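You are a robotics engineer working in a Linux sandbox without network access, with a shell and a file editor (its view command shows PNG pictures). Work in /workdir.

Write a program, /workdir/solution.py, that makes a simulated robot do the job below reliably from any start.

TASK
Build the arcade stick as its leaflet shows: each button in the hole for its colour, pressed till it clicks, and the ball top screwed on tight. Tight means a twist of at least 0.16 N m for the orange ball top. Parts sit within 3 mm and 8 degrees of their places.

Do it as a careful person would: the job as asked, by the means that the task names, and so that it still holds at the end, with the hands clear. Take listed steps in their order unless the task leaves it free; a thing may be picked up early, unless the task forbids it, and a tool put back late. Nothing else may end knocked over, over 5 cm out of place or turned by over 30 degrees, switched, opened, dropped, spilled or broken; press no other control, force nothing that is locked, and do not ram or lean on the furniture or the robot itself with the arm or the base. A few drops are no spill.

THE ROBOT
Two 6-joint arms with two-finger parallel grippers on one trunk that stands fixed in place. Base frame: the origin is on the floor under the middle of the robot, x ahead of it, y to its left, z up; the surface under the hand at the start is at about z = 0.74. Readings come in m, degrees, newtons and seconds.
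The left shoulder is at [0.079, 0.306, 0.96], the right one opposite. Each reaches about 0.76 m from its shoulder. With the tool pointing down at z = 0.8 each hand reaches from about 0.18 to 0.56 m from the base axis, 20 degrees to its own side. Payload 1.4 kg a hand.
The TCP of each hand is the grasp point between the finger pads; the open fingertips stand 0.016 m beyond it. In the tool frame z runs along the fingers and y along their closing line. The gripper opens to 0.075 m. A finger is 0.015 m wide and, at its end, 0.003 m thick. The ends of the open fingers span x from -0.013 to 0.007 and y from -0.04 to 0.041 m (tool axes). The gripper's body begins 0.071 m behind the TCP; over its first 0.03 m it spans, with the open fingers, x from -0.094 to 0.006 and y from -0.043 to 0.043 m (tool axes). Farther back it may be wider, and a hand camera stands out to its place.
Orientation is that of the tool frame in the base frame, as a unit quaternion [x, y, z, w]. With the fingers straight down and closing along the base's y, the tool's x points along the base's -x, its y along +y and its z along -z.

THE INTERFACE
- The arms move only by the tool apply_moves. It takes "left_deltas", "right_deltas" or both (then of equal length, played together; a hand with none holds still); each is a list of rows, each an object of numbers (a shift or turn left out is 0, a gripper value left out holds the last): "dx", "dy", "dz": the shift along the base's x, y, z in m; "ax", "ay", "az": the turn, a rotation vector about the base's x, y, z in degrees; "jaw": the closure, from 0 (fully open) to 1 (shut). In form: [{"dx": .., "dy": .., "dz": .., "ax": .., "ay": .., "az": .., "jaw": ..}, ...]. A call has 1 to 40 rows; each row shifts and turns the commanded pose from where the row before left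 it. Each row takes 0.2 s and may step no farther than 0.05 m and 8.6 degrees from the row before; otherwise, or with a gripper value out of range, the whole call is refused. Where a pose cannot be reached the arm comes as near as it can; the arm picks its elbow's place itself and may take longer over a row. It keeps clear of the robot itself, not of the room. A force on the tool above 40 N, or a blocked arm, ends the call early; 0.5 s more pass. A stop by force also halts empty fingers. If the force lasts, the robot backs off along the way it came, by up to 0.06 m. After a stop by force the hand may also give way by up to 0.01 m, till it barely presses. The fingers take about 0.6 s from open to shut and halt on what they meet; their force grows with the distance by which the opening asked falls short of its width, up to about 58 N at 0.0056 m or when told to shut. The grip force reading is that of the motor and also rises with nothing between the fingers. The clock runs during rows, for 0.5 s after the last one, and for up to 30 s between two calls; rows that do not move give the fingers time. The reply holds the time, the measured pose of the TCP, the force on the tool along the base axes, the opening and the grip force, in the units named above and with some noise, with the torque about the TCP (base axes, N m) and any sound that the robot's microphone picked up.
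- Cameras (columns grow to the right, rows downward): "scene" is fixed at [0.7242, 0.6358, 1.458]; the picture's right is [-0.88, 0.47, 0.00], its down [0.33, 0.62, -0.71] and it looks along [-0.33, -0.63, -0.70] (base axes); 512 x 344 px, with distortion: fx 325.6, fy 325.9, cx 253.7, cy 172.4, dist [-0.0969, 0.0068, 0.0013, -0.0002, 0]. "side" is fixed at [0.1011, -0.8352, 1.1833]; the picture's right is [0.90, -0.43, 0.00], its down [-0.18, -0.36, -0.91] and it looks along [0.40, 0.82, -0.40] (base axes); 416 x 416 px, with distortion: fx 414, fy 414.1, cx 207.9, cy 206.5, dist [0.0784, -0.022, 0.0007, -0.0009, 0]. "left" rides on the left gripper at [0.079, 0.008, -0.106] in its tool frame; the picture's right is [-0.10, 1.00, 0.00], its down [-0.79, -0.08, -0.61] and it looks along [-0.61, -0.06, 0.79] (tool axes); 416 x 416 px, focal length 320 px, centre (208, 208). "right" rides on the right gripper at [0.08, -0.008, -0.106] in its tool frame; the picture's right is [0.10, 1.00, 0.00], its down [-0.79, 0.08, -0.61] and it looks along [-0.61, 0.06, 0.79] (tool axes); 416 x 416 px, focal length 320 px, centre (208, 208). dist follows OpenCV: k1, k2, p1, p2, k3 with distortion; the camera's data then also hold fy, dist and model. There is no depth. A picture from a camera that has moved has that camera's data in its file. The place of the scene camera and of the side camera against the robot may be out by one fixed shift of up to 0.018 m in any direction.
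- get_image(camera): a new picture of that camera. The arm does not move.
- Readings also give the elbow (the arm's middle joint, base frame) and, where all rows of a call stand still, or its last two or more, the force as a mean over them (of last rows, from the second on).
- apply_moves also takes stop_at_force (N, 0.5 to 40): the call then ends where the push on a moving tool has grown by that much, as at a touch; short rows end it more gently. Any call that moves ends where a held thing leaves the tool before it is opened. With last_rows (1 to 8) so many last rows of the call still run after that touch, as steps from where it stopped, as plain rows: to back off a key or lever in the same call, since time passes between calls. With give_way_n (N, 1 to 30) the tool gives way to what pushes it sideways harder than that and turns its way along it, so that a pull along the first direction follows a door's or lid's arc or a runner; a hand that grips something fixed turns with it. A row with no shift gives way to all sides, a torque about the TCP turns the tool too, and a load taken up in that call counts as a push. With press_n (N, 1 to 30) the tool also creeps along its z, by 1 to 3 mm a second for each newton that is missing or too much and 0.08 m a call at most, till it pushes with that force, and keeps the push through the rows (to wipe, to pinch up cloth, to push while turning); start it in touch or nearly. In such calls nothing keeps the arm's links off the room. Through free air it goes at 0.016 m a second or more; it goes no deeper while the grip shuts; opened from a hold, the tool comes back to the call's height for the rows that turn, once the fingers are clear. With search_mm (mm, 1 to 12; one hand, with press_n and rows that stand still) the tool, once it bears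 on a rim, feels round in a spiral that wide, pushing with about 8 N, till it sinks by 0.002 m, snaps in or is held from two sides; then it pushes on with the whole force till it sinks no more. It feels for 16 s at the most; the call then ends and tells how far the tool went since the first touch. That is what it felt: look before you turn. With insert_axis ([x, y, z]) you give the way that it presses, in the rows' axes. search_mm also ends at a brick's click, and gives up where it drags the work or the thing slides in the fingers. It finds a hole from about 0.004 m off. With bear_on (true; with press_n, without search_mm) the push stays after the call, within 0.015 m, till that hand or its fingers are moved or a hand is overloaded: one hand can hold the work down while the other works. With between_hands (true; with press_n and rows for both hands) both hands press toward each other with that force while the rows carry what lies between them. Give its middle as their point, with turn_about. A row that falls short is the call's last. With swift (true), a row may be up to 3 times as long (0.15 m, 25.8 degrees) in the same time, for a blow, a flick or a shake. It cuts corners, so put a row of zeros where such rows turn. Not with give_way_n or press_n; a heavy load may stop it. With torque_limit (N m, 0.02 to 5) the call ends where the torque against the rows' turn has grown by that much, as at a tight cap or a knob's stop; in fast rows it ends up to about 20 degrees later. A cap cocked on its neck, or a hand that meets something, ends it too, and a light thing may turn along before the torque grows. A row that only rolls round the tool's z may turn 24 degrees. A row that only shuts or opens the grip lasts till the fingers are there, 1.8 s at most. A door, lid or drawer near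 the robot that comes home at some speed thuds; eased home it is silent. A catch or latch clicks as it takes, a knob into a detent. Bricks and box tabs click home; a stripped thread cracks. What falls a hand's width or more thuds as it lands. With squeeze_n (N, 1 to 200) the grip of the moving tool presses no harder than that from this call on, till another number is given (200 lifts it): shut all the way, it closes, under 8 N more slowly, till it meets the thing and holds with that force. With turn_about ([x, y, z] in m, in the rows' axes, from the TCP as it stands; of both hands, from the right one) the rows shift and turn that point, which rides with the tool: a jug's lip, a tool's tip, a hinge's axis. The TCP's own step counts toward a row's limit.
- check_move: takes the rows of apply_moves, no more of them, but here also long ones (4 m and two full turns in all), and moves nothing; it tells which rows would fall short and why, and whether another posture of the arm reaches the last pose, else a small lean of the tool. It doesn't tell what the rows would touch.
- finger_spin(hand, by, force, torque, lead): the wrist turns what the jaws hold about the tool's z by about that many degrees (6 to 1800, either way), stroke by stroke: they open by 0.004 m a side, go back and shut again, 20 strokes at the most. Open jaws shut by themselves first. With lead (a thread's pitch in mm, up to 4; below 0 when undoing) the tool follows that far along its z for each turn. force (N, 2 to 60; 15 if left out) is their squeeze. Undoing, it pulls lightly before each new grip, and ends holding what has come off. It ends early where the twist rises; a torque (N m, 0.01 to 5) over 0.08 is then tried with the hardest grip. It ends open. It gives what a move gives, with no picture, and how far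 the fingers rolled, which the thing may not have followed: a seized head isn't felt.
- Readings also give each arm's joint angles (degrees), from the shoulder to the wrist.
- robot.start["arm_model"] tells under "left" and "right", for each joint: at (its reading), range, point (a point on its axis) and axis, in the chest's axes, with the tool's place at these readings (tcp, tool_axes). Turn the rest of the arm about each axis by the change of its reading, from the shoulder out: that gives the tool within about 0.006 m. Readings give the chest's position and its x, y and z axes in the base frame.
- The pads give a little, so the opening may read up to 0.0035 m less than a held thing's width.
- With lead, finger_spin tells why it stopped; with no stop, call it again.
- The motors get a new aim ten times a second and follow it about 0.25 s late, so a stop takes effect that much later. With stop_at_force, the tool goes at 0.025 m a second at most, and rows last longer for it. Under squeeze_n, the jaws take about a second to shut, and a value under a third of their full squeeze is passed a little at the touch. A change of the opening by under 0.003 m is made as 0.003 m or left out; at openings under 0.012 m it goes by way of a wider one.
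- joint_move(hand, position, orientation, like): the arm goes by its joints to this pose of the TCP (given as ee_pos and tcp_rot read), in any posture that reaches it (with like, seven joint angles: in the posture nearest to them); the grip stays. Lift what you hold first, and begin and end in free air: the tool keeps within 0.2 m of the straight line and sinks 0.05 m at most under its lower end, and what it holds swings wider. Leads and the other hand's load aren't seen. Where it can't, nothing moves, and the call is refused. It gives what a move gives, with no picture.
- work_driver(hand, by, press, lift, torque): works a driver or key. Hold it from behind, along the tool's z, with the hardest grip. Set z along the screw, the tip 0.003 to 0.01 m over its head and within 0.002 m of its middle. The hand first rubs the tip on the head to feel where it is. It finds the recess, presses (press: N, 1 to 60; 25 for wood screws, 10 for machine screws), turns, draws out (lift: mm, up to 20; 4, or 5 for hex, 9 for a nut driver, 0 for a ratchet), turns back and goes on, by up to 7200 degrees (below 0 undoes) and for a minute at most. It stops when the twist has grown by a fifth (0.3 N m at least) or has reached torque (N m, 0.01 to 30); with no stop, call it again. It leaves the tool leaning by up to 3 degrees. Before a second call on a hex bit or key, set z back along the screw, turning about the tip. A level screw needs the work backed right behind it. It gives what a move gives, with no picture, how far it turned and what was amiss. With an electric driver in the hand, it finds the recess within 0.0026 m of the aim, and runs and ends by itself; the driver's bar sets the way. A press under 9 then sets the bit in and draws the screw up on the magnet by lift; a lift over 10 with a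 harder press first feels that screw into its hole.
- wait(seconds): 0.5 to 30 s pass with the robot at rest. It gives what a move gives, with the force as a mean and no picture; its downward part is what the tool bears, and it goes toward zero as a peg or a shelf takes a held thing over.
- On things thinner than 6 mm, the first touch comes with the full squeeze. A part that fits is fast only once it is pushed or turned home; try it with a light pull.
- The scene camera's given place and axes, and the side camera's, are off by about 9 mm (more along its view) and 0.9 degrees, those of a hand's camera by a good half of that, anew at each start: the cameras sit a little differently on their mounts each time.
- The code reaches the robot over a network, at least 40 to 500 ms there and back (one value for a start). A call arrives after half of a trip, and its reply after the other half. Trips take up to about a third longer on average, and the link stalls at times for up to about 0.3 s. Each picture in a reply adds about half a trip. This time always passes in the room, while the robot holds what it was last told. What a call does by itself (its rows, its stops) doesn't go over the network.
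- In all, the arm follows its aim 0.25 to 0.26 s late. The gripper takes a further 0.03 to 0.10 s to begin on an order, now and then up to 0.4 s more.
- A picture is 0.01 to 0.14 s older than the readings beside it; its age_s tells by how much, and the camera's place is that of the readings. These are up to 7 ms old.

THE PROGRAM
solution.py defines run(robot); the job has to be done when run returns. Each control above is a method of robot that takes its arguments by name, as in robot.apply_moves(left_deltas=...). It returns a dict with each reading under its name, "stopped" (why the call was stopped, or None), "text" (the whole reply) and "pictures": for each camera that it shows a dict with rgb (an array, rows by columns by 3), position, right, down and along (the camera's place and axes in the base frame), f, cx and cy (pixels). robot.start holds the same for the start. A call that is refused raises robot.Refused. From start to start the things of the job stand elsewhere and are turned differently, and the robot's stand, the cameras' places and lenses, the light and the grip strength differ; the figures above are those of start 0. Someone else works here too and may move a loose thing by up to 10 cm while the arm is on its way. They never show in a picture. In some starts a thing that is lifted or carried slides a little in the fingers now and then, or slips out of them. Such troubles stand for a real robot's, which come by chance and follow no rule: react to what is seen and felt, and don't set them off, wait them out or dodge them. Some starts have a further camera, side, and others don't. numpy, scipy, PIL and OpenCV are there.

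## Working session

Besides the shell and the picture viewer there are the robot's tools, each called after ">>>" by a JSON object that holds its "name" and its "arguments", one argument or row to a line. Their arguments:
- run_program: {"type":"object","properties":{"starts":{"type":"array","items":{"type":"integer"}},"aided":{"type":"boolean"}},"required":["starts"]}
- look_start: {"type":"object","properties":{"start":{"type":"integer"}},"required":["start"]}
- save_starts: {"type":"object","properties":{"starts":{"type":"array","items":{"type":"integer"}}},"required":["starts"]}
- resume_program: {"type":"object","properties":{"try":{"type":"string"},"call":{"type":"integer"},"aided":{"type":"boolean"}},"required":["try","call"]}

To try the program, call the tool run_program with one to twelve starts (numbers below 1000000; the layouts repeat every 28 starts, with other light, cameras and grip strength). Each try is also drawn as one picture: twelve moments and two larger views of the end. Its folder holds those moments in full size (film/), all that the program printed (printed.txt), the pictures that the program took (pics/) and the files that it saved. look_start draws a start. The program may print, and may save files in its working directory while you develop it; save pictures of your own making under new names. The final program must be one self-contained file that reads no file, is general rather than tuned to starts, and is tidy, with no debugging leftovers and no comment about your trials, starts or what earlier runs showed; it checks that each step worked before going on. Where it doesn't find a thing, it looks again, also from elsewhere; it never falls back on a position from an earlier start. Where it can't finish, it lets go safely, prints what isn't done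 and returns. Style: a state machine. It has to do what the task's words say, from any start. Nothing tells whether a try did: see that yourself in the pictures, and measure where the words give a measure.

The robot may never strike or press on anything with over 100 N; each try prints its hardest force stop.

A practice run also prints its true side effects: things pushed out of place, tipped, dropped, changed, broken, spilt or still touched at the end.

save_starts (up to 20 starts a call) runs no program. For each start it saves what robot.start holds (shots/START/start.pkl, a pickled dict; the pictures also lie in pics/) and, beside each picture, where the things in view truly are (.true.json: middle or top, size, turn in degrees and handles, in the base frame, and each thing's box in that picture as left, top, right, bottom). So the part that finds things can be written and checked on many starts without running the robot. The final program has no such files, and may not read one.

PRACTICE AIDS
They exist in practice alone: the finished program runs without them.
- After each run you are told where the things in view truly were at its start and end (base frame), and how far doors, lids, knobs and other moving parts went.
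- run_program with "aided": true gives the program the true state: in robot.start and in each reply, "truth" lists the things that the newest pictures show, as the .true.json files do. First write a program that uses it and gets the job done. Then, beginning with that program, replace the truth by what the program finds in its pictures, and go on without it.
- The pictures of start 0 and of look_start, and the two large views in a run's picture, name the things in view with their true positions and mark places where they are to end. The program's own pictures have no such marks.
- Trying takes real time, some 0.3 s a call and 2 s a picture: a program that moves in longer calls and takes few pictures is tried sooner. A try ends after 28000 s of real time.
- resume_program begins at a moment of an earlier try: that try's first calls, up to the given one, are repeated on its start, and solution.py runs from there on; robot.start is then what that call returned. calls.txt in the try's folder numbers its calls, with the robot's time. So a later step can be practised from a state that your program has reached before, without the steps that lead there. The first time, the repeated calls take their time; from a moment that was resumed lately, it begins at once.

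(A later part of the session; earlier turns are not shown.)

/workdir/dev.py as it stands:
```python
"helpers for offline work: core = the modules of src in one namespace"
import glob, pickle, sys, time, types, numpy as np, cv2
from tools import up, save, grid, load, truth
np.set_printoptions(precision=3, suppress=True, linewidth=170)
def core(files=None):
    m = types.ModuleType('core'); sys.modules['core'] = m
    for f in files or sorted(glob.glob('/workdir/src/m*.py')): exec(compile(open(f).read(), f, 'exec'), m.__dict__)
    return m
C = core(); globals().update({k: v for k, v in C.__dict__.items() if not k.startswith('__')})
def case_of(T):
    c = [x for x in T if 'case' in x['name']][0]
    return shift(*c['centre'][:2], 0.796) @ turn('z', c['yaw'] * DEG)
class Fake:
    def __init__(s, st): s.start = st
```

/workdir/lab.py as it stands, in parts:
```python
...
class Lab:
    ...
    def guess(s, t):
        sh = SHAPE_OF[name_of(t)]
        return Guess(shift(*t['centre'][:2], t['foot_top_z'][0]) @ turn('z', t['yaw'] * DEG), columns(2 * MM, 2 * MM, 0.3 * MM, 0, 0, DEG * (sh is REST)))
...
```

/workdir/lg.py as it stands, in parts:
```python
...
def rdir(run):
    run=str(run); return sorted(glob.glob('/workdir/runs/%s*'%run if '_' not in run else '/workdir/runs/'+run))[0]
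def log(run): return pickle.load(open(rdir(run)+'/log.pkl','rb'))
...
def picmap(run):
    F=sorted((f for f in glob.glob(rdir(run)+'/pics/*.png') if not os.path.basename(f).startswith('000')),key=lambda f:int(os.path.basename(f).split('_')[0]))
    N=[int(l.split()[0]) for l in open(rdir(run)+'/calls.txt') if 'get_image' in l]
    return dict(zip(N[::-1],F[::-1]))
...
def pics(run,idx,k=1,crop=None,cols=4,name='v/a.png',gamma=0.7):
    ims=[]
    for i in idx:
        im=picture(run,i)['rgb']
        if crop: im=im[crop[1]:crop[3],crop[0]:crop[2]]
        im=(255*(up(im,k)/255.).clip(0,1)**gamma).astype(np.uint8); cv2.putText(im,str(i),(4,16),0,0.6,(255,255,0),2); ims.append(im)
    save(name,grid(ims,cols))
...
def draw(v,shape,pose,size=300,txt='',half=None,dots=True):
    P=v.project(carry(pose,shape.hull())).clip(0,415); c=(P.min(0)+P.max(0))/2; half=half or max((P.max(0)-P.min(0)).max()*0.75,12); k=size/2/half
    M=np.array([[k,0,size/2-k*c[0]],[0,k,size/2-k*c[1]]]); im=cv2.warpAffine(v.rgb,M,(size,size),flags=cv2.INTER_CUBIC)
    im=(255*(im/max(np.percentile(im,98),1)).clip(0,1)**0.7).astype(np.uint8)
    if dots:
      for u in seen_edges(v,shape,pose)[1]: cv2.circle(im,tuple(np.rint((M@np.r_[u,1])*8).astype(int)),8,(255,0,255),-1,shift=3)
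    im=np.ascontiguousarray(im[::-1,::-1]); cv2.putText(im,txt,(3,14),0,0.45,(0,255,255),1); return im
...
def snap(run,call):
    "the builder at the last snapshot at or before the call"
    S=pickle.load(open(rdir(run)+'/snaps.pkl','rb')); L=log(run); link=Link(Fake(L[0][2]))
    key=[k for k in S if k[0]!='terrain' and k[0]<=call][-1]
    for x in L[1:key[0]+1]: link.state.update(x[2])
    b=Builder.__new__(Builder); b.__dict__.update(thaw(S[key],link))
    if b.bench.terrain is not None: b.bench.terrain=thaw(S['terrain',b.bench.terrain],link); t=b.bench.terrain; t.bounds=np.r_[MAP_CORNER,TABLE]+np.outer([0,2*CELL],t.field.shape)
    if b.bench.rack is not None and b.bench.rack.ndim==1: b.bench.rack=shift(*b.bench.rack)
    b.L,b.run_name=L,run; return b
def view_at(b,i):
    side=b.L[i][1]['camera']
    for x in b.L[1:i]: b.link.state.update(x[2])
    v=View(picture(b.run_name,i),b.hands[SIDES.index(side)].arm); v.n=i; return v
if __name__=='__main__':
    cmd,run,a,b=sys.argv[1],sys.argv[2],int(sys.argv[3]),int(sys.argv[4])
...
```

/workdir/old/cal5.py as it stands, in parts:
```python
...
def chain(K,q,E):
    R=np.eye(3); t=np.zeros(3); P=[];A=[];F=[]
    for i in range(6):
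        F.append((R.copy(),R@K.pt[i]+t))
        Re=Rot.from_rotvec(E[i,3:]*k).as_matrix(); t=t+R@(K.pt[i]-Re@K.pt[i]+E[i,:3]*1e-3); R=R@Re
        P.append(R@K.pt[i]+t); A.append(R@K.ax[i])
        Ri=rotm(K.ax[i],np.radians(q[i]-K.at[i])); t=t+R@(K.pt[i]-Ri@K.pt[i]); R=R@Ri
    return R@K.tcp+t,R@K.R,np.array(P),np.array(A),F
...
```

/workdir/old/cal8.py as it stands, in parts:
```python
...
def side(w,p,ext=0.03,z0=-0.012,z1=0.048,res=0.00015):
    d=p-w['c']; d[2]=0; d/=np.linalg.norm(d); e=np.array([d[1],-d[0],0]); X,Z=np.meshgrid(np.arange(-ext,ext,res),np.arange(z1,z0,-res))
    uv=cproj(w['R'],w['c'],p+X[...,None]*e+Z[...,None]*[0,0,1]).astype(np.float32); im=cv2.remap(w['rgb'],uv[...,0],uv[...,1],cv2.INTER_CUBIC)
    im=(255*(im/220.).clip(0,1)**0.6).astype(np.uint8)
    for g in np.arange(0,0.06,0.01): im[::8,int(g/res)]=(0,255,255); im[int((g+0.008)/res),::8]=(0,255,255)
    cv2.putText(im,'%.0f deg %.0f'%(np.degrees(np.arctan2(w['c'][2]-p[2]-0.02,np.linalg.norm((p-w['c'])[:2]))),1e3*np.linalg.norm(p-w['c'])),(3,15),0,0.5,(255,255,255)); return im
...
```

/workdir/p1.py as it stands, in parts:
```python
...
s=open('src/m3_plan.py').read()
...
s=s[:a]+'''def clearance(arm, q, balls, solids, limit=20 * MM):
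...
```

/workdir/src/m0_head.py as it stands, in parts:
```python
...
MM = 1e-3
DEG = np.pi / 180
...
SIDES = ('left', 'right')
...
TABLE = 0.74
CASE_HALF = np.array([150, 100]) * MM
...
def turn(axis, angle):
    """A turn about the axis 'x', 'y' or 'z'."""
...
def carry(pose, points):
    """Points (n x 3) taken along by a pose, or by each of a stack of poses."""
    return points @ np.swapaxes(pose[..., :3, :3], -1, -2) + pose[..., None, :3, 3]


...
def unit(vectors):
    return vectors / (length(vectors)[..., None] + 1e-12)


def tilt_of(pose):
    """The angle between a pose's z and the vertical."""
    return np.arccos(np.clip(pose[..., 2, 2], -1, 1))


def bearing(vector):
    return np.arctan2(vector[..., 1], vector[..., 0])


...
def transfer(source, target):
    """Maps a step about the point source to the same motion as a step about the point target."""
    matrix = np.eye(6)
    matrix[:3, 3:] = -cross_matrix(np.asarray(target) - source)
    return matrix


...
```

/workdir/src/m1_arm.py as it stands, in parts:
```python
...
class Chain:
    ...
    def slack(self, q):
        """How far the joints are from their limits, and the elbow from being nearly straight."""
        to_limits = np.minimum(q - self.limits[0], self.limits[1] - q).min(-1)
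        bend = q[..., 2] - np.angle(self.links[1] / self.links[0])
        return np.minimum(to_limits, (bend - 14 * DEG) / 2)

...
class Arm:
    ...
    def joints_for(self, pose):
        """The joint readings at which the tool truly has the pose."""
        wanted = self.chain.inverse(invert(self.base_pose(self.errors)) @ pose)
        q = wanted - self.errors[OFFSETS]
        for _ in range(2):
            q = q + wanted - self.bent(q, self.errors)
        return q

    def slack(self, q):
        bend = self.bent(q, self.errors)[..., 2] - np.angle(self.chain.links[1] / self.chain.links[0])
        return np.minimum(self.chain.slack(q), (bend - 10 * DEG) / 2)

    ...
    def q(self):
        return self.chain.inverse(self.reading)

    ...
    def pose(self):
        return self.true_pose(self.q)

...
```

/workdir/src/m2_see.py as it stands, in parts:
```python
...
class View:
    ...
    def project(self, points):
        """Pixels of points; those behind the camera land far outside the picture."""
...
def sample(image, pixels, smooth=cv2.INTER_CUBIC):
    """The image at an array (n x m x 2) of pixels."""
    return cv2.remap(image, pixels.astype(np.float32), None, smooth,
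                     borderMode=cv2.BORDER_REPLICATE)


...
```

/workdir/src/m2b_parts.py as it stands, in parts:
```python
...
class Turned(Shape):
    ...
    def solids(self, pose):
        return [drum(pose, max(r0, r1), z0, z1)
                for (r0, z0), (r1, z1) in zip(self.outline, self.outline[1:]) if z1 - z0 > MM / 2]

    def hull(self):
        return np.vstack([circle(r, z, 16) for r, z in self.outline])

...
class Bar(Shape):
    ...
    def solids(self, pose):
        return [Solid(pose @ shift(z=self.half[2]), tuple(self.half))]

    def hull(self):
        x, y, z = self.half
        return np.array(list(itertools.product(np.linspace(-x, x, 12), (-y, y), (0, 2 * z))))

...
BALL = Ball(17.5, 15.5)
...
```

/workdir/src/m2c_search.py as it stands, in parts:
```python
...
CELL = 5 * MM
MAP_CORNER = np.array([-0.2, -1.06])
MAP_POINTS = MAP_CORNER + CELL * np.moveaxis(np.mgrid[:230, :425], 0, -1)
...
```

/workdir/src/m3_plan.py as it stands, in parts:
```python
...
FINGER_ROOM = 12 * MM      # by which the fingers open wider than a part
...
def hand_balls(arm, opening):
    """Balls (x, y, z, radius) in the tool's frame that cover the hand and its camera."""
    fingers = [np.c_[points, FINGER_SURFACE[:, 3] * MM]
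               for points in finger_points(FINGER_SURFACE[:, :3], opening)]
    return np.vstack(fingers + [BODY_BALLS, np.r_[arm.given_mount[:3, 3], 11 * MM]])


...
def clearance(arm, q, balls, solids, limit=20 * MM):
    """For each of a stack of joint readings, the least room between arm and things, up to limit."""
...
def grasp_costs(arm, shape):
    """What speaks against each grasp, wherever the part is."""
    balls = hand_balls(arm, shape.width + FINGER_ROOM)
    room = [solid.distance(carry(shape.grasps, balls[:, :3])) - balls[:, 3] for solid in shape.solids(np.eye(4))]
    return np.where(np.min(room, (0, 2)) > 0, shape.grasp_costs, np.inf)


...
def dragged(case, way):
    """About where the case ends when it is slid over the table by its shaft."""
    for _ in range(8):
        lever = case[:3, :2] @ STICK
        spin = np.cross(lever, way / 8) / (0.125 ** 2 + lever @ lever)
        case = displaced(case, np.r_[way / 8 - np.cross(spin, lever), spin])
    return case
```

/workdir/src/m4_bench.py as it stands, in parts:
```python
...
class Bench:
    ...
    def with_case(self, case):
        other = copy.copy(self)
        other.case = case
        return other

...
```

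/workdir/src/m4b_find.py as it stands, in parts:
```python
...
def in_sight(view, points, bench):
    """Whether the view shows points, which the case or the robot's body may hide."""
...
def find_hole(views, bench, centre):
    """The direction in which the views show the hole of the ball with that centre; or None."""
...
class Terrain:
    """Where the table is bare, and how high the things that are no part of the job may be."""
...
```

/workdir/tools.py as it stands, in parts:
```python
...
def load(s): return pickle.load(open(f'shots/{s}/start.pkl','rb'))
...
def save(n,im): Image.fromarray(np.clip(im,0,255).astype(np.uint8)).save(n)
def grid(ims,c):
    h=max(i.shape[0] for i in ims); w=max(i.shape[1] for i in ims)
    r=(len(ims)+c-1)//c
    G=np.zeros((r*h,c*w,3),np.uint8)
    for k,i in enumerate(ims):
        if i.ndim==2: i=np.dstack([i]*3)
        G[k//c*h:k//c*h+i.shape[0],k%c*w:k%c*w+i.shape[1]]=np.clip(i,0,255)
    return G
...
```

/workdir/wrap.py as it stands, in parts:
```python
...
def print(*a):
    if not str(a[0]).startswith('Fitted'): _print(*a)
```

View /workdir/v/a.png

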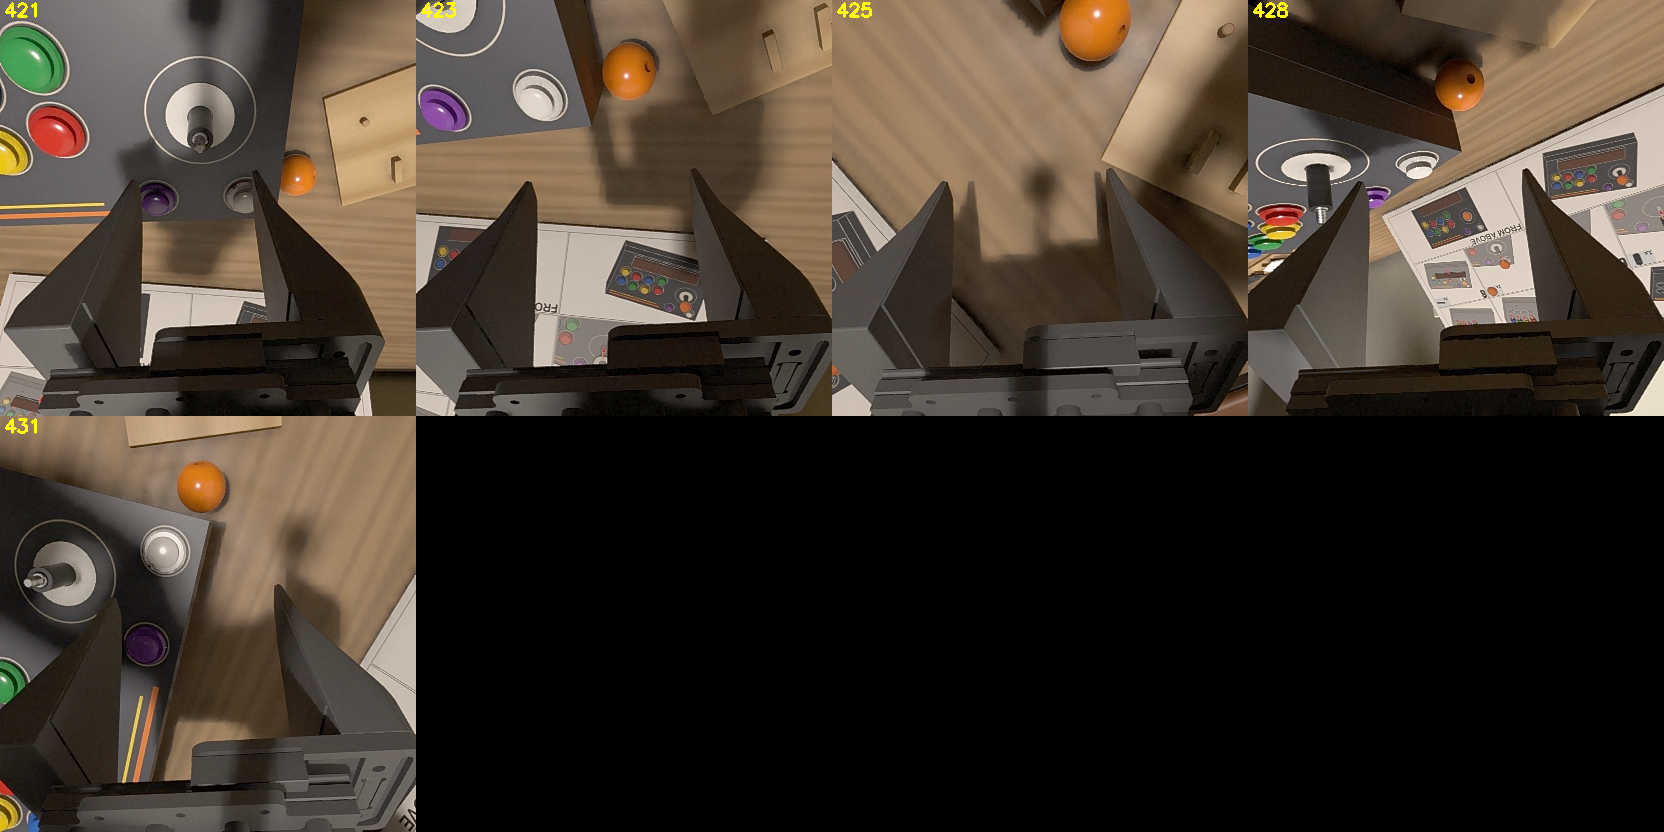

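```bash
cd /workdir && cat src/m2b_parts.py | sed -n 1,254p
```

```text
# -- the parts; each has its origin in the middle of its foot, and z up

INNER_WEIGHT = 0.3      # of an edge within a part's outline, which shade may wipe out


class Shape:
    """What the parts' shapes share: how they can be held, and which poses of them look alike."""

    stands, lies = (0.0,), ()      # the tilts at which it rests on an end, and on its side
    slants = np.zeros(1)           # by which the pads may be out of level as they take it

    def __init__(self, width, height, grip, holds, pitches, spins, reversible=False):
        """A hold is: a place along the part's x, its x and z in the tool's frame (all mm), and a cost."""
        self.width, self.height, self.middle, self.reversible = width, height, grip * UP, reversible
        self.grasps = np.array([tool_pose([along * MM, 0, grip], 0, pitch) @ shift(-x * MM, 0, -z * MM)
                                for along, x, z, _ in holds for pitch in pitches * DEG])
        self.grasp_costs = np.repeat([hold[-1] for hold in holds], len(pitches))
        self.head = self           # what shows of it once it is fitted
        self.likes = turn('z', np.linspace(0, 2 * np.pi, spins, endpoint=False))
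        if reversible:
            self.likes = np.vstack([self.likes, shift(z=height) @ turn('y', np.pi) @ self.likes])

    def resting(self, pose, level):
        """The pose, raised or lowered till the part lies on that level."""
        return shift(z=level - carry(pose, self.hull())[..., 2].min(-1)) @ pose


class Turned(Shape):
    """A part that is round about its z, given by its outline (radius, height; mm) from the foot up."""

    faces = (1, 1, 0)              # the axes that span the directions in which pads can lie on it

    def __init__(self, outline, grip, bore=0.0, smooth=()):
        self.outline, self.bore = np.array(outline, float) * MM, bore * MM
        self.radius, height = self.outline.max(0)
        holds = [(0, 0, 9, 0), (0, 0, 12, 2), (0, 0, 14.5, 5), (0, 5, 15, 9)]
        pitches = np.r_[-180:180:5, 52.5, 57, 58.5, 61.5, 63]
        super().__init__(2 * self.radius, height, grip * MM, holds, pitches, 24, reversible=bore > 0)
        rims = [circle(r, z, max(int(r * 2.4 / MM), 24))
                for r, z in [*self.outline, (self.bore, 0), (self.bore, height)] if r > MM]
        sharp = np.concatenate([np.full(len(rim), k not in smooth) for k, rim in enumerate(rims)])
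        self.rims = np.vstack(rims), unit(np.cross(UP, np.vstack(rims))), sharp

    def solids(self, pose):
        return [drum(pose, max(r0, r1), z0, z1)
                for (r0, z0), (r1, z1) in zip(self.outline, self.outline[1:]) if z1 - z0 > MM / 2]

    def hull(self):
        return np.vstack([circle(r, z, 16) for r, z in self.outline])

    def blocks(self, points, directions):
        """Whether the part lies in the way from each point along its direction."""
        way = points[:, None] + directions[:, None] * np.geomspace(0.7, 45, 30)[:, None] * MM
        radius, heights = length(way[..., :2]), self.outline[:, 1]
        outer = np.interp(way[..., 2], heights + 1e-9 * np.arange(len(heights)), self.outline[:, 0],
                          left=0, right=0)
        return ((radius < outer - 0.05 * MM) & (radius > self.bore + 0.05 * MM)).any(1)

    def edges(self, eye):
        """Points, tangents and weights of the edges seen from a place in the part's frame."""
        points, tangents, sharp = self.rims
        for (r0, z0), (r1, z1) in zip(self.outline, self.outline[1:]):
            if r0 == r1 and z1 - z0 > 3 * MM and length(eye[:2]) > 1.5 * r0:
                heights = np.linspace(z0 + MM, z1 - MM, int((z1 - z0) / (2 * MM)))
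                angles = bearing(eye) + np.array([-1, 1]) * np.arccos(r0 / length(eye[:2]))
                sides = np.array([(r0 * np.cos(a), r0 * np.sin(a), z) for a in angles for z in heights])
                points, tangents = np.vstack([points, sides]), np.vstack([tangents, 0 * sides + UP])
                sharp = np.r_[sharp, np.ones(len(sides), bool)]
        toward = unit(eye - points)
        inner = self.blocks(points, -toward)
        seen = ~self.blocks(points, toward) & (sharp | ~inner)
        return points[seen], tangents[seen], np.where(inner, INNER_WEIGHT, 1)[seen]


class Ball(Turned):
    """A ball with a flat round its threaded hole."""

    faces = (1, 1, 1)

    def __init__(self, radius, middle):
        angles = np.r_[np.arcsin(-middle / radius), np.arange(-45, 91, 15) * DEG]
        super().__init__(np.c_[radius * np.cos(angles), middle + radius * np.sin(angles)], middle)

    def edges(self, eye):
        toward = eye - self.middle
        sine = self.radius / length(toward)
        frame = Rotation.align_vectors([toward], [UP])[0].as_matrix()
        limb = circle(self.radius * np.sqrt(1 - sine ** 2), self.radius * sine, 60)
        return limb @ frame.T + self.middle, unit(np.cross(UP, limb)) @ frame.T, np.ones(60)


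class Bar(Shape):
    """A block that is held across its y, given by its sizes and the rounding of its top (mm)."""

    faces, slants = (0, 1, 0), np.array([0, -3, 3, -6, 6]) * DEG

    def __init__(self, sizes, rounding):
        self.half, self.rounding = np.array(sizes) * MM / 2, rounding * MM
        holds = [(along, 0, 12, (along / 30) ** 2) for along in range(-90, 91, 15)]
        super().__init__(*2 * self.half[1:], self.half[2], holds, np.arange(-180, 180, 5), 2)

    def solids(self, pose):
        return [Solid(pose @ shift(z=self.half[2]), tuple(self.half))]

    def hull(self):
        x, y, z = self.half
        return np.array(list(itertools.product(np.linspace(-x, x, 12), (-y, y), (0, 2 * z))))

    def edges(self, eye):
        """Only the outline: the rounded edges within it do not show."""
        points, tangents, eye = [], [], eye - self.half[2] * UP
        for axis, across in enumerate(([1, 2], [0, 2], [0, 1])):
            count = int(np.clip(self.half[axis] / (1.5 * MM), 4, 40))
            for signs in itertools.product((-1, 1), repeat=2):
                rounding = self.rounding * (axis == 2 or signs[1] > 0)
                middle = (self.half[across] - rounding) * signs
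                toward = (eye[across] - middle) @ [1, 1j]
                angles = np.angle(toward) + np.array([-1, 1]) * np.arccos(min(rounding / abs(toward), 1))
                normals = np.c_[np.cos(angles), np.sin(angles)]
                for normal in normals[(normals * signs > 0).all(1)]:
                    line = np.zeros((count, 3))
                    line[:, across] = middle + rounding * normal
                    line[:, axis] = np.linspace(-1, 1, count) * (self.half[axis] - self.rounding)
                    points.append(line + self.half[2] * UP)
                    tangents.append(np.tile(np.eye(3)[axis], (count, 1)))
        points = np.vstack(points)
        return points, np.vstack(tangents), np.ones(len(points))


def button_shape(body, flange, cap):
    head = [(flange, 21), (flange, 23.8), (cap, 25.6), (cap, 29.9), (cap / 2, 32.2), (0, 33)]
    shape = Turned([(body, 0), (body, 21)] + head, grip=22.5, smooth=(1, 6))
    shape.head = Turned(head, grip=22.5, smooth=(4,))
    shape.stands, shape.lies = (0.0, np.pi), (np.arctan2(21, flange - body),)
    return shape


BIG_BUTTON = button_shape(14.25, 17.05, 12.55)
SMALL_BUTTON = button_shape(11.5, 13.9, 9.5)
COVER = Turned([(7.05, 0), (7.05, 31.2)], grip=23, bore=4.8)
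COVER.lies = (np.pi / 2,)
WASHER = Turned([(21.1, 0), (21.1, 2.5)], grip=1.25, bore=7.8)
BALL = Ball(17.5, 15.5)
REST = Bar((220, 40, 17), 5)

# The washer comes on a board, lying on two rails that run along the board's x.
BOARD = Bar((124, 112, 4), 0.5)
RAILS_HALF, RAILS_HEIGHT, RAILS_PLACE = np.array([16.5, 12]) * MM, 14 * MM, 28 * MM


def edge_field(view):
    """For each pixel, the direction (as a doubled angle) and the clearness of its colour edge."""
    if view.field is None:
        smooth = cv2.GaussianBlur(view.rgb, (0, 0), 0.8)
        across, down = (cv2.Sobel(smooth, cv2.CV_32F, *order) / 8 for order in ((1, 0), (0, 1)))
        power = (across ** 2 + down ** 2).sum(2)
        floor = 4 * np.median(power) + (0.025 * smooth.mean(2)) ** 2
        field = np.dstack([(across ** 2 - down ** 2).sum(2), 2 * (across * down).sum(2)])
        view.field = field / (power + floor)[..., None]
    return view.field


def seen_edges(view, shape, pose):
    """The part's edges that the view shows: points on the part, pixels, normals and weights."""
    points, tangents, weights = shape.edges(carry(invert(pose), view.eye[None])[0])
    places = carry(pose, points)
    pixels, normals = normals_of(view, places, tangents @ pose[:3, :3].T)
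    seen = view.shows(pixels, 2)
    if view.arm:
        local = carry(invert(view.tool), places)
        seen |= ((abs(local[:, 1]) < view.opening / 2 + 2 * MM) & view.shows(pixels, 2, BY_THING)
                 & (pixels[:, 1] < 0.8 * view.size[1]))
    return points[seen], pixels[seen], normals[seen], weights[seen]


def doubled(normals):
    return np.c_[normals[:, 0] ** 2 - normals[:, 1] ** 2, 2 * normals[:, 0] * normals[:, 1]]


def edge_score(view, shape, pose):
    """How well (up to 1) the picture bears out the part's edges."""
    _, pixels, normals, weights = seen_edges(view, shape, pose)
    if len(pixels) < 8:
        return 0.0
    field = sample(edge_field(view), pixels[None], cv2.INTER_LINEAR)[0]
    return float((field * doubled(normals)).sum(1) @ weights / (weights.sum() + 3))


def lock_on_part(view, shape, guess, draws):
    """Tries poses of a part within the guess; returns those whose edges best meet the picture's."""
    origin, doubt = guess.pose[:3, 3], guess.doubt
    along = unit(origin - view.eye)
    across = doubt[:3] - np.outer(along, along @ doubt[:3])
    spread = np.linalg.norm(across, 2) * view.focal[0] / length(origin - view.eye)
    slide = int(np.clip(3 * spread, 2, 45))
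    field = np.pad(edge_field(view), [(slide, slide)] * 2 + [(0, 0)])
    windows = np.lib.stride_tricks.sliding_window_view(field, (2 * slide + 1,) * 2, (0, 1))
    offsets = np.arange(-slide, slide + 1)
    far = 0.008 * (offsets[:, None] ** 2 + offsets ** 2) / max(spread, 1) ** 2
    steps = np.random.default_rng(0).normal(size=(draws, doubt.shape[1])) * 1.2
    steps[0] = 0
    results = []
    for step, pose in zip(steps, displaced(guess.pose, steps @ doubt.T)):
        pose[:3, 3] = origin + along * ((pose[:3, 3] - origin) @ along)
        points, tangents, weights = shape.edges(carry(invert(pose), view.eye[None])[0])
        pixels, normals = normals_of(view, carry(pose, points), tangents @ pose[:3, :3].T)
        inside = view.frames(pixels, 0)
        if inside.sum() < 8:
            continue
        u, v = np.rint(pixels[inside]).astype(int).T
        pattern = doubled(normals[inside]) * weights[inside, None] / (weights[inside].sum() + 3)
        score = np.einsum('nkij,nk->ij', windows[v, u], pattern.astype(np.float32))
        score = score - far - 0.002 * (step ** 2).sum()
        row, column = np.unravel_index(score.argmax(), score.shape)
        middle = pixels[inside].mean(0)
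        old, new = view.rays([middle, middle + [column - slide, row - slide]])
        reach = length(carry(pose, points[inside]) - view.eye).mean()
        results.append((score.max(), shift(*(new - old) * reach) @ pose))
    return [pose for _, pose in sorted(results, key=lambda result: -result[0])[:1 + draws // 15][:3]]


def edge_finder(shape):
    def find_edges(view, pose, reach):
        points, pixels, normals, _ = seen_edges(view, shape, pose)
        if not len(points):
            return Edges(points, pixels, normals, 0)
        offsets = np.arange(-reach - 1.5, reach + 1.51, 0.5)
        values = profiles(view.rgb, pixels, normals, offsets)
        steps = length(values[:, 4:] - values[:, :-4])
        offsets = offsets[2:-2]
        summit = (steps >= np.roll(steps, 1, 1)) & (steps >= np.roll(steps, -1, 1))
        summit[:, [0, -1]] = False
        best = (steps * summit * np.exp(-0.7 * (offsets / reach) ** 2)).argmax(1)
        _, offset = peaks(steps * (abs(offsets - offsets[best, None]) < 0.6), offsets)
        found = pixels + offset[:, None] * normals
        field = sample(edge_field(view), found[None], cv2.INTER_LINEAR)[0]
        good = summit.any(1) & ((field * doubled(normals)).sum(1) > 0.25)
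        return Edges(points[good], found[good], normals[good], len(good))
    return find_edges


def fit_part(view, shape, guess, draws=30, blur=np.zeros((6, 0))):
    """The pose of a part that is expected within the guess, with its edge score.

    The columns of blur are steps by which the camera's own pose makes the part seem off. Besides,
    a part's distance is told by its size, which glare and softness make look a little off.
    """
    size = np.r_[(guess.pose[:3, 3] - view.eye) * 0.2 * MM / max(shape.width, shape.height), 0, 0, 0]
    blur = Guess(guess.pose, size[:, None]).widened(blur).doubt
    starts = lock_on_part(view, shape, guess.widened(blur), draws) or [guess.pose]
    fits = [fit_model([view], guess, edge_finder(shape), (2.5, 2, 1.5, 1.5), start, blur) for start in starts]
    for fit in fits:
        fit.score = edge_score(view, shape, fit.seen)
    return max(fits, key=lambda fit: fit.merit)
```

```bash
cd /workdir && cat > t41.py <<'E'
from lg import *
run='033_start21'; ims=[]
for a,z in ((421,431),(447,456),(533,543),(620,630),(707,716)):
    b=snap(run,z); part=b.part
    V=[view_at(b,i) for i in range(a+1,z+1) if b.L[i][0]=='get_image']
    print(a,find_hole(V,b.bench,part.place),(-part.guess.pose[:3,2]).round(2))
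    for v in V:
        d=unit(v.eye-part.place)
        ims.append(draw(v,BALL,part.guess.pose,200,'%d az%.0f el%.0f'%(v.n,bearing(d)/DEG,np.arcsin(d[2])/DEG),dots=False))
save('v/a.png',grid(ims,8))
b=snap(run,431); print(b.transfer and b.transfer.spot)
b=snap(run,447); print([(p.name,(-p.guess.pose[:3,2]).round(2)) for p in b.bench.loose])
E
python3 t41.py
```

```text
421 [-0.837  0.35   0.421] [-0.84  0.35  0.42]
447 None [-0. -0. -1.]
533 None [-0. -0. -1.]
620 None [-0. -0. -1.]
707 None [-0. -0. -1.]
None
[('palm rest', array([-0., -0., -1.])), ('ball top', array([ 0.71, -0.71,  0.  ]))]
```

View /workdir/v/a.png

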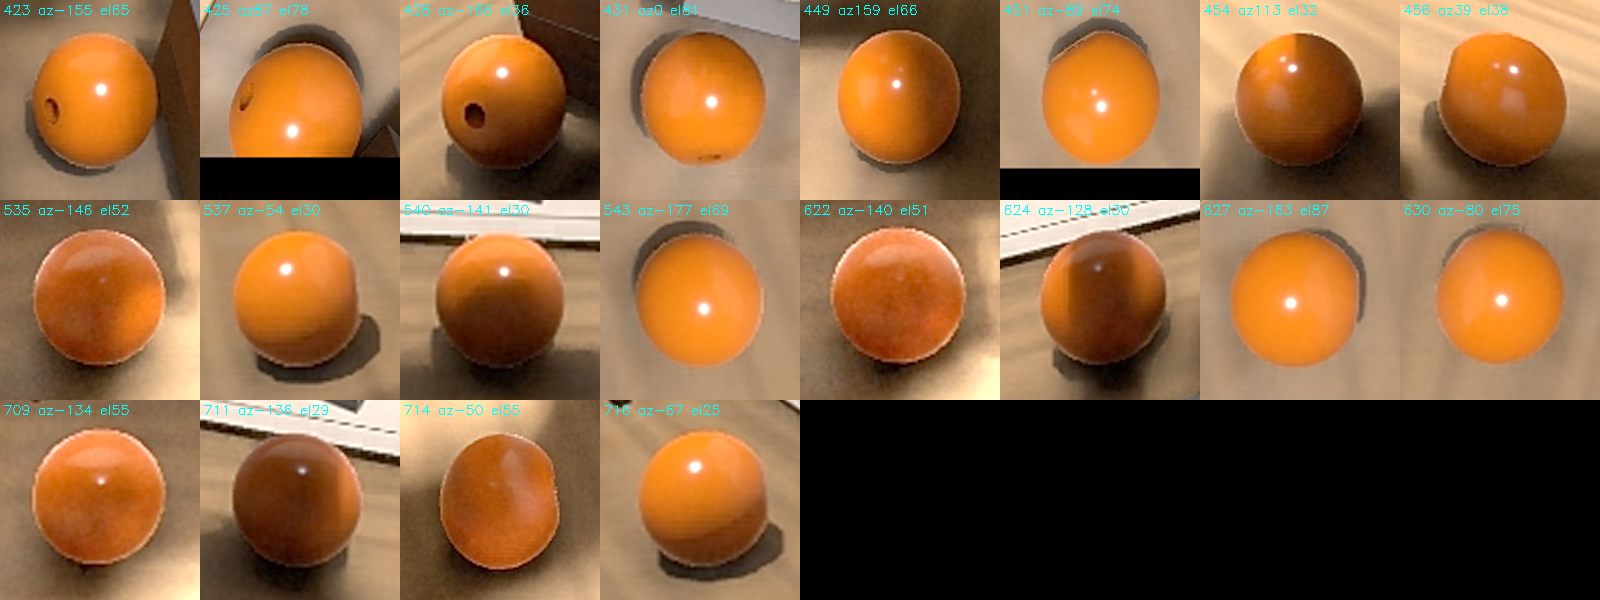

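```bash
cd /workdir && cat > t42.py <<'E'
from lg import *
b=snap('033_start9',346); bench=b.bench
ball=next(p for p in bench.loose if p.shape is BALL)
for way in ([0,0,0],[-0.038,0,0],[-0.033,-0.019,0],[-0.033,0.019,0],[-0.045,0,0]):
  B=bench.with_case(dragged(bench.case,np.array(way)))
  for arm in b.arms:
    pose=ball.guess.pose; pose=pose @ turn('z', bearing((pose[:3, 3] - arm.chain.base) @ pose[:3, :3]))
    tools=((pose@BALL.likes)[:,None]@BALL.grasps).reshape(-1,4,4); gi=np.tile(np.arange(len(BALL.grasps)),24)
    ok=tilt_of(tools)>np.pi-64*DEG; tools=tools[ok]; gi=gi[ok]; q=arm.joints_for(tools); ok=arm.slack(q)>DEG; tools=tools[ok]; q=q[ok]; gi=gi[ok]
    balls=hand_balls(arm,BALL.width+FINGER_ROOM)
    S=B.solids(ball); R=np.array([clearance(arm,q,balls,[s],12*MM) for s in S]); room=R.min(0)
    k=np.argsort(-room)[:2]
    print(way,arm.side,len(q),[(round(room[i]*1e3,1),round(180-tilt_of(tools[i])/DEG),round(bearing(tools[i][:3,2])/DEG),BALL.grasp_costs[gi[i]],type(S[R[:,i].argmin()]).__name__,R[:,i].argmin()) for i in k])
print(len(S), [ (i,s.pose[:3,3].round(3)) for i,s in enumerate(S[:8])])
E
python3 t42.py
```

```text
[0, 0, 0] left 153 [(np.float64(-8.9), 52, -58, np.int64(9), 'Solid', np.int64(3)), (np.float64(-9.4), 50, -43, np.int64(9), 'Solid', np.int64(3))]
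[0, 0, 0] right 170 [(np.float64(-17.1), 63, 70, np.int64(2), 'Solid', np.int64(3)), (np.float64(-17.2), 63, 70, np.int64(9), 'Solid', np.int64(3))]
[-0.038, 0, 0] left 153 [(np.float64(-0.6), 52, -58, np.int64(9), 'Terrain', np.int64(71)), (np.float64(-1.7), 55, -58, np.int64(9), 'Terrain', np.int64(71))]
[-0.038, 0, 0] right 170 [(np.float64(-7.0), 63, 70, np.int64(9), 'Solid', np.int64(0)), (np.float64(-11.7), 63, 70, np.int64(5), 'Solid', np.int64(0))]
[-0.033, -0.019, 0] left 153 [(np.float64(-0.6), 52, -58, np.int64(9), 'Terrain', np.int64(71)), (np.float64(-1.7), 55, -58, np.int64(9), 'Terrain', np.int64(71))]
[-0.033, -0.019, 0] right 170 [(np.float64(-7.0), 63, 70, np.int64(9), 'Solid', np.int64(0)), (np.float64(-11.7), 63, 70, np.int64(5), 'Solid', np.int64(0))]
[-0.033, 0.019, 0] left 153 [(np.float64(-0.6), 52, -58, np.int64(9), 'Terrain', np.int64(71)), (np.float64(-1.7), 55, -58, np.int64(9), 'Terrain', np.int64(71))]
[-0.033, 0.019, 0] right 170 [(np.float64(-7.0), 63, 70, np.int64(9), 'Solid', np.int64(0)), (np.float64(-11.7), 63, 70, np.int64(5), 'Solid', np.int64(0))]
[-0.045, 0, 0] left 153 [(np.float64(-0.6), 52, -58, np.int64(9), 'Terrain', np.int64(71)), (np.float64(-1.7), 55, -58, np.int64(9), 'Terrain', np.int64(71))]
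[-0.045, 0, 0] right 170 [(np.float64(-7.0), 63, 70, np.int64(9), 'Solid', np.int64(0)), (np.float64(-11.7), 63, 70, np.int64(5), 'Solid', np.int64(0))]
72 [(0, array([0.637, 0.173, 0.755])), (1, array([0.492, 0.107, 0.755])), (2, array([0.568, 0.357, 0.749])), (3, array([ 0.485, -0.082,  0.768])), (4, array([0.483, 0.015, 0.817])), (5, array([ 0.398, -0.016,  0.8  ])), (6, array([ 0.427, -0.173,  0.8  ])), (7, array([0.539, 0.055, 0.786]))]
```

```bash
cd /workdir && cat > t43.py <<'E'
from lg import *
b=snap(sys.argv[1],int(sys.argv[2])); bench=b.bench; t=bench.terrain
H=(t.field<=0).sum(2)*2*CELL; H=cv2.resize(H.astype(np.float32),t.bare.shape[::-1],interpolation=0)
im=np.dstack([np.clip(H/0.15,0,1)*255, t.bare*120, (H>0)*100]).astype(np.uint8)
for p in bench.loose:
    for q in carry(p.guess.pose,p.shape.hull()): i,j=((q[:2]-MAP_CORNER)/CELL).round().astype(int); im[i,j]=255
for q in carry(bench.case,np.c_[np.random.uniform(-1,1,(4000,2))*CASE_HALF,np.zeros(4000)]): i,j=((q[:2]-MAP_CORNER)/CELL).round().astype(int); im[i,j]=150
print(CELL,MAP_CORNER,im.shape)
save('v/a.png',cv2.resize(im[::-1,::-1],None,fx=2.5,fy=2.5,interpolation=0))
E
python3 t43.py 033_start9 346
```

```text
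0.005 [-0.2  -1.06] (230, 425, 3)
```

View /workdir/v/a.png

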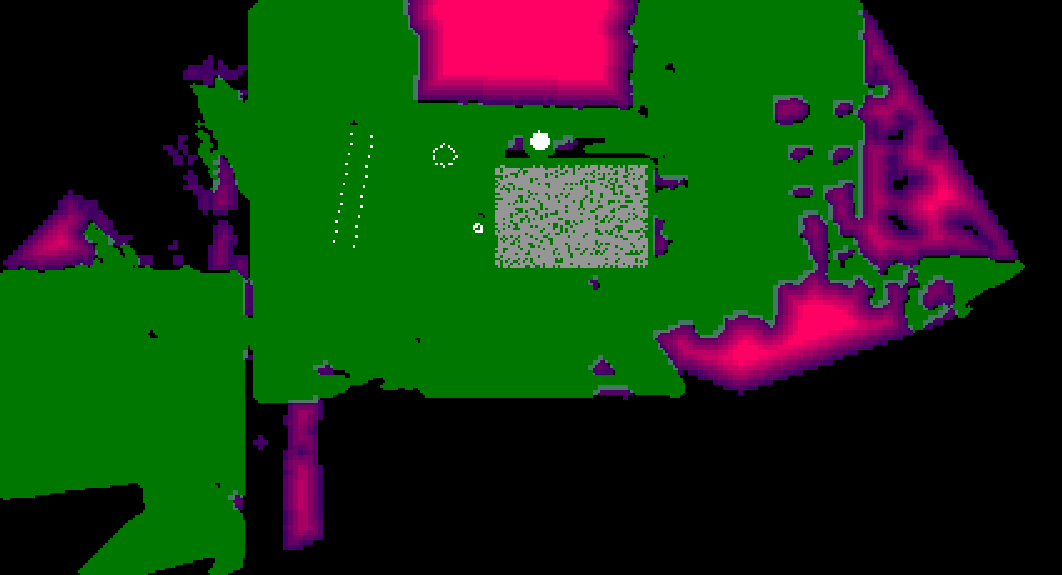

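```bash
cd /workdir && python3 -c "
from tools import *
import cv2,glob
ims=[cv2.imread(f)[...,::-1] for f in sorted(glob.glob('shots/9/pics/*scene.png')+glob.glob('shots/9/pics/*side.png'))]
print(len(ims))
from lg import *
pics('033_start9',[i for i in picmap('033_start9') if 30<i<62][::-1][:12])
"; cat sv.py
```

```text
2
"loads saved surveys"
from dev import *
def name_of(t):
    n = t['name']
    return n.replace('small ', '').replace('arcade ', '') if 'button' in n else next((k for k in ('shaft cover', 'dust washer', 'ball top', 'palm rest') if k in n), None)
SH = {st.name: st.shape for st in STEPS}
def surveys(): return sorted(p.split('/')[-2] for p in glob.glob('/workdir/runs/0[2-9][2-9]*/views.pkl'))
def survey(run):
    D = pickle.load(open(f'/workdir/runs/{run}/views.pkl', 'rb')); link = Link(Fake(D['start'])); arms = {h: Arm(link, h) for h in SIDES}
    for h, (e, s) in zip(SIDES, D['errors']): arms[h].errors, arms[h].error_spread, arms[h].calibrated = e, s, True
    V = []
    for d in D['views']:
        a = arms[d['side']]; p = dict(D['start']['pictures'][d['side']], rgb=d['rgb']); v = View(p, a); v.q, v.opening = d['q'], d['opening']; v.relocate(); V.append(v)
    return D, arms, V
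def mosaic(V, h=0.74):
    S = np.zeros(MAP_POINTS.shape[:2] + (3,)); best = np.zeros(MAP_POINTS.shape[:2]); N = 0 * best
    for v in V:
        im, sh = from_above(v, v.rgb, h); w = sh * unit(v.eye - np.dstack([MAP_POINTS, 0 * best + h]))[..., 2]; k = w > best; S[k] = im[k]; best[k] = w[k]; N += sh
    return S[::-1, ::-1], N[::-1, ::-1]
def true_parts(D):
    out = []
    for t in D['T']:
        n = name_of(t)
        if n:
            sh = SH[n]; P = shift(*t['centre']) @ turn('z', t['yaw'] * DEG) @ turn('y', t['tilt'] * DEG * (sh is not BALL)) @ shift(z=-sh.height / 2)
            out.append((n, sh, sh.resting(P, 0.754 if sh is WASHER else 0.74)))
    return out
from lg import draw as draw2
```

View /workdir/v/a.png

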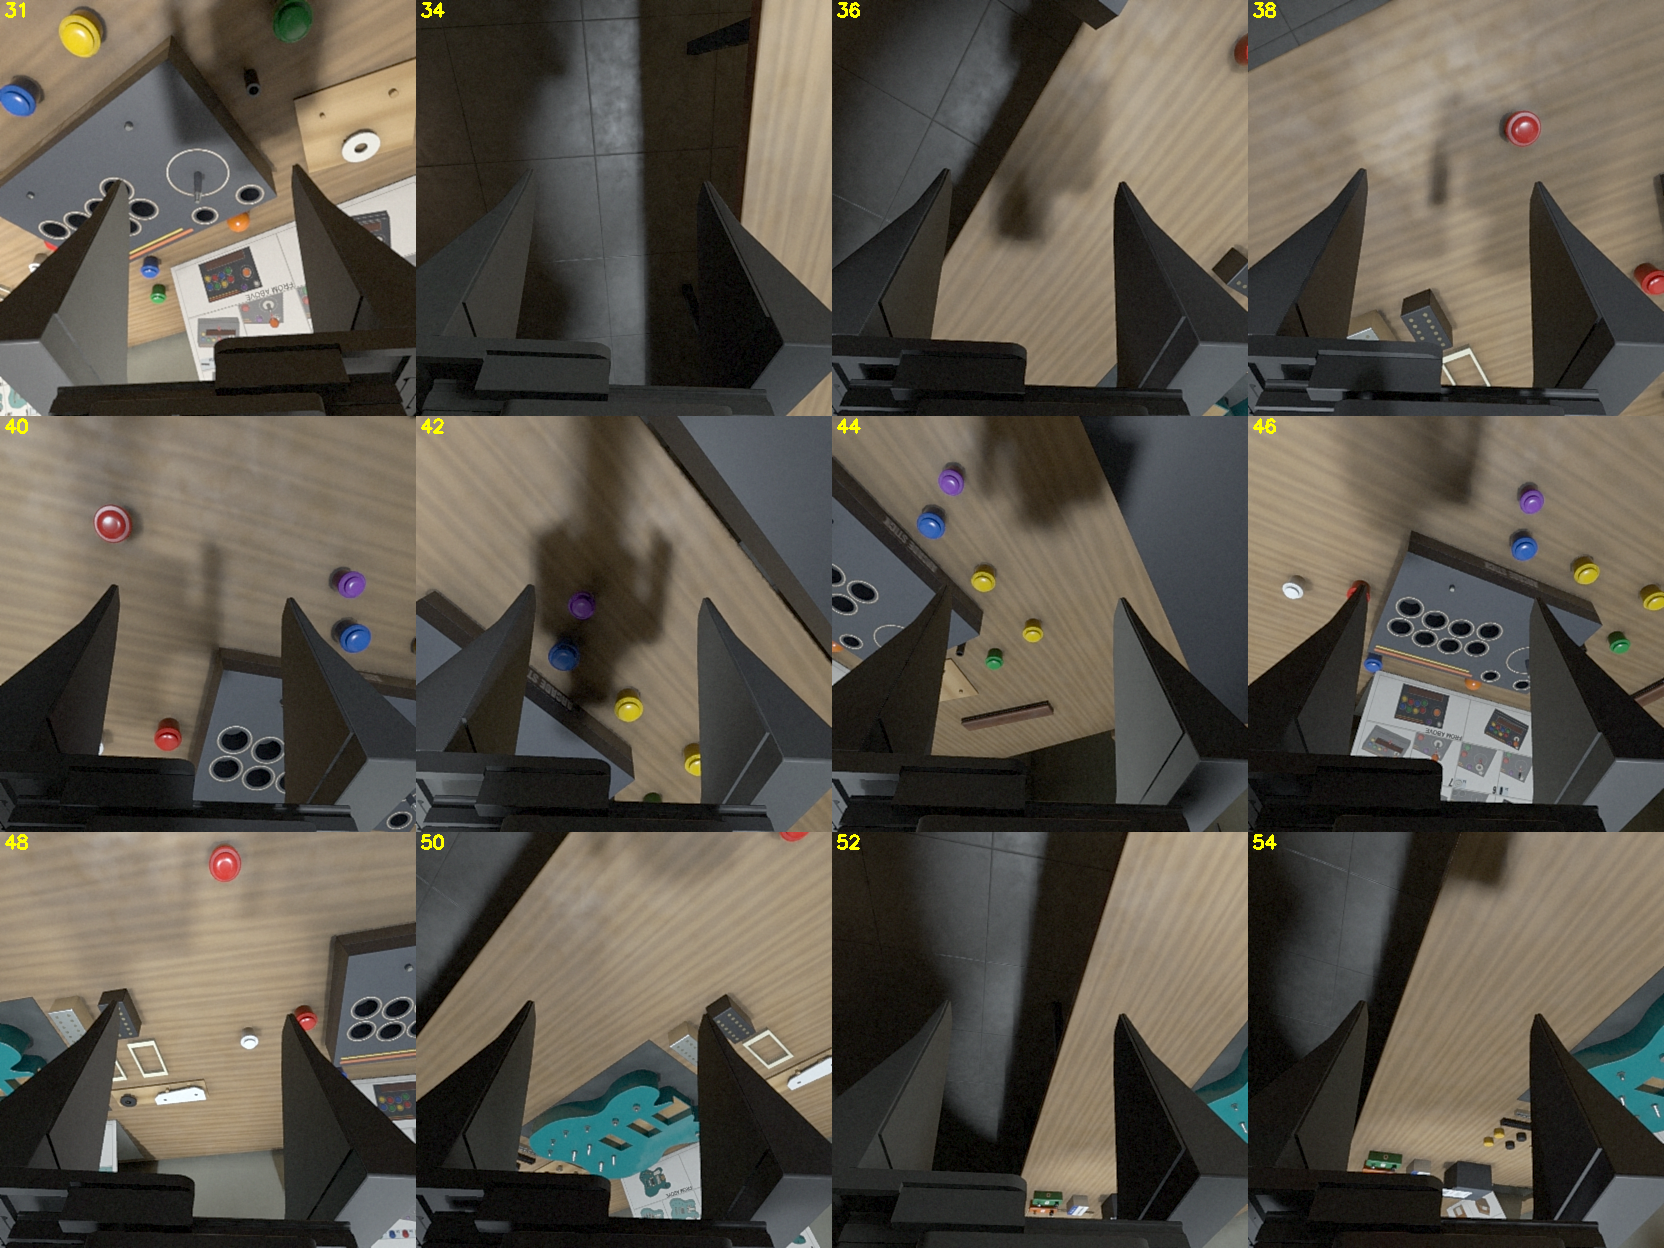

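```bash
cd /workdir && cat > t44.py <<'E'
from lg import *
import os
def stock(run):
    S=pickle.load(open(rdir(run)+'/snaps.pkl','rb')); n=[k for k in S if k[1]=='choose'][0][0]
    b=snap(run,n); V=[view_at(b,i) for i in range(1,n+1) if b.L[i][0]=='get_image' and b.L[i][1]['camera'] in SIDES]
    return b,V
def tmap(bench,t,txt):
    H=(t.field<=0).sum(2)*2*CELL; H=cv2.resize(H.astype(np.float32),t.bare.shape[::-1],interpolation=0)
    im=np.dstack([np.clip(H/0.15,0,1)*255, t.bare*120, (H>0)*100]).astype(np.uint8)
    for p in bench.loose:
        for q in carry(p.guess.pose,p.shape.hull()): i,j=((q[:2]-MAP_CORNER)/CELL).round().astype(int); im[i,j]=255
    for q in carry(bench.case,np.c_[np.random.uniform(-1,1,(6000,2))*CASE_HALF,np.zeros(6000)]): i,j=((q[:2]-MAP_CORNER)/CELL).round().astype(int); im[i,j]=150
    im=np.ascontiguousarray(im[::-1,::-1]); cv2.putText(im,txt,(3,222),0,0.45,(255,255,0),1); return im
RUNS=[d.split('/')[-1] for d in sorted(glob.glob('runs/033_start*')+glob.glob('runs/030_start*')+[f'runs/031_start{k}' for k in (13,15,17)])]
if __name__=='__main__':
  ims=[]
  for run in RUNS[:20]:
    b,V=stock(run); bench=b.bench
    pts=np.dstack([MAP_POINTS,np.full(MAP_POINTS.shape[:2],TABLE)]); out=[]
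    for side in SIDES:
        T=[]
        for v in V:
            if v.arm.side!=side: continue
            P=pts[bench.terrain.firm][::7]; sh=in_sight(v,P,bench); lg=np.log(sample(v.rgb,v.project(P)[None],cv2.INTER_LINEAR)[0]+8)[sh]
            T.append(lg[:,::2]-lg[:,1:2])
        out.append(np.median(np.vstack(T),0).round(2))
    print(run,*out)
    ims.append(tmap(bench,Terrain(V,bench) if len(sys.argv)>1 else bench.terrain,run))
  save('v/a.png',grid(ims,4))
E
python3 t44.py
```

```text
030_start1 [ 0.17 -0.29] [ 0.22 -0.35]
030_start2 [ 0.24 -0.35] [ 0.2  -0.31]
030_start3 [ 0.28 -0.37] [ 0.25 -0.37]
030_start4 [ 0.2  -0.27] [ 0.22 -0.31]
030_start5 [ 0.28 -0.4 ] [ 0.29 -0.4 ]
030_start6 [ 0.25 -0.39] [ 0.24 -0.38]
031_start13 [ 0.3  -0.39] [ 0.27 -0.37]
031_start15 [ 0.25 -0.36] [ 0.21 -0.35]
031_start17 [ 0.25 -0.35] [ 0.23 -0.35]
033_start10 [ 0.22 -0.32] [ 0.24 -0.32]
033_start11 [ 0.25 -0.37] [ 0.26 -0.4 ]
033_start14 [ 0.15 -0.32] [ 0.28 -0.4 ]
033_start16 [ 0.26 -0.38] [ 0.23 -0.34]
033_start19 [ 0.26 -0.41] [ 0.27 -0.4 ]
033_start21 [ 0.27 -0.35] [ 0.24 -0.35]
033_start24 [ 0.28 -0.37] [ 0.24 -0.36]
033_start25 [ 0.24 -0.39] [ 0.26 -0.41]
033_start27 [ 0.24 -0.3 ] [ 0.23 -0.31]
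033_start7 [ 0.27 -0.41] [ 0.27 -0.43]
033_start8 [ 0.24 -0.38] [ 0.24 -0.37]
```

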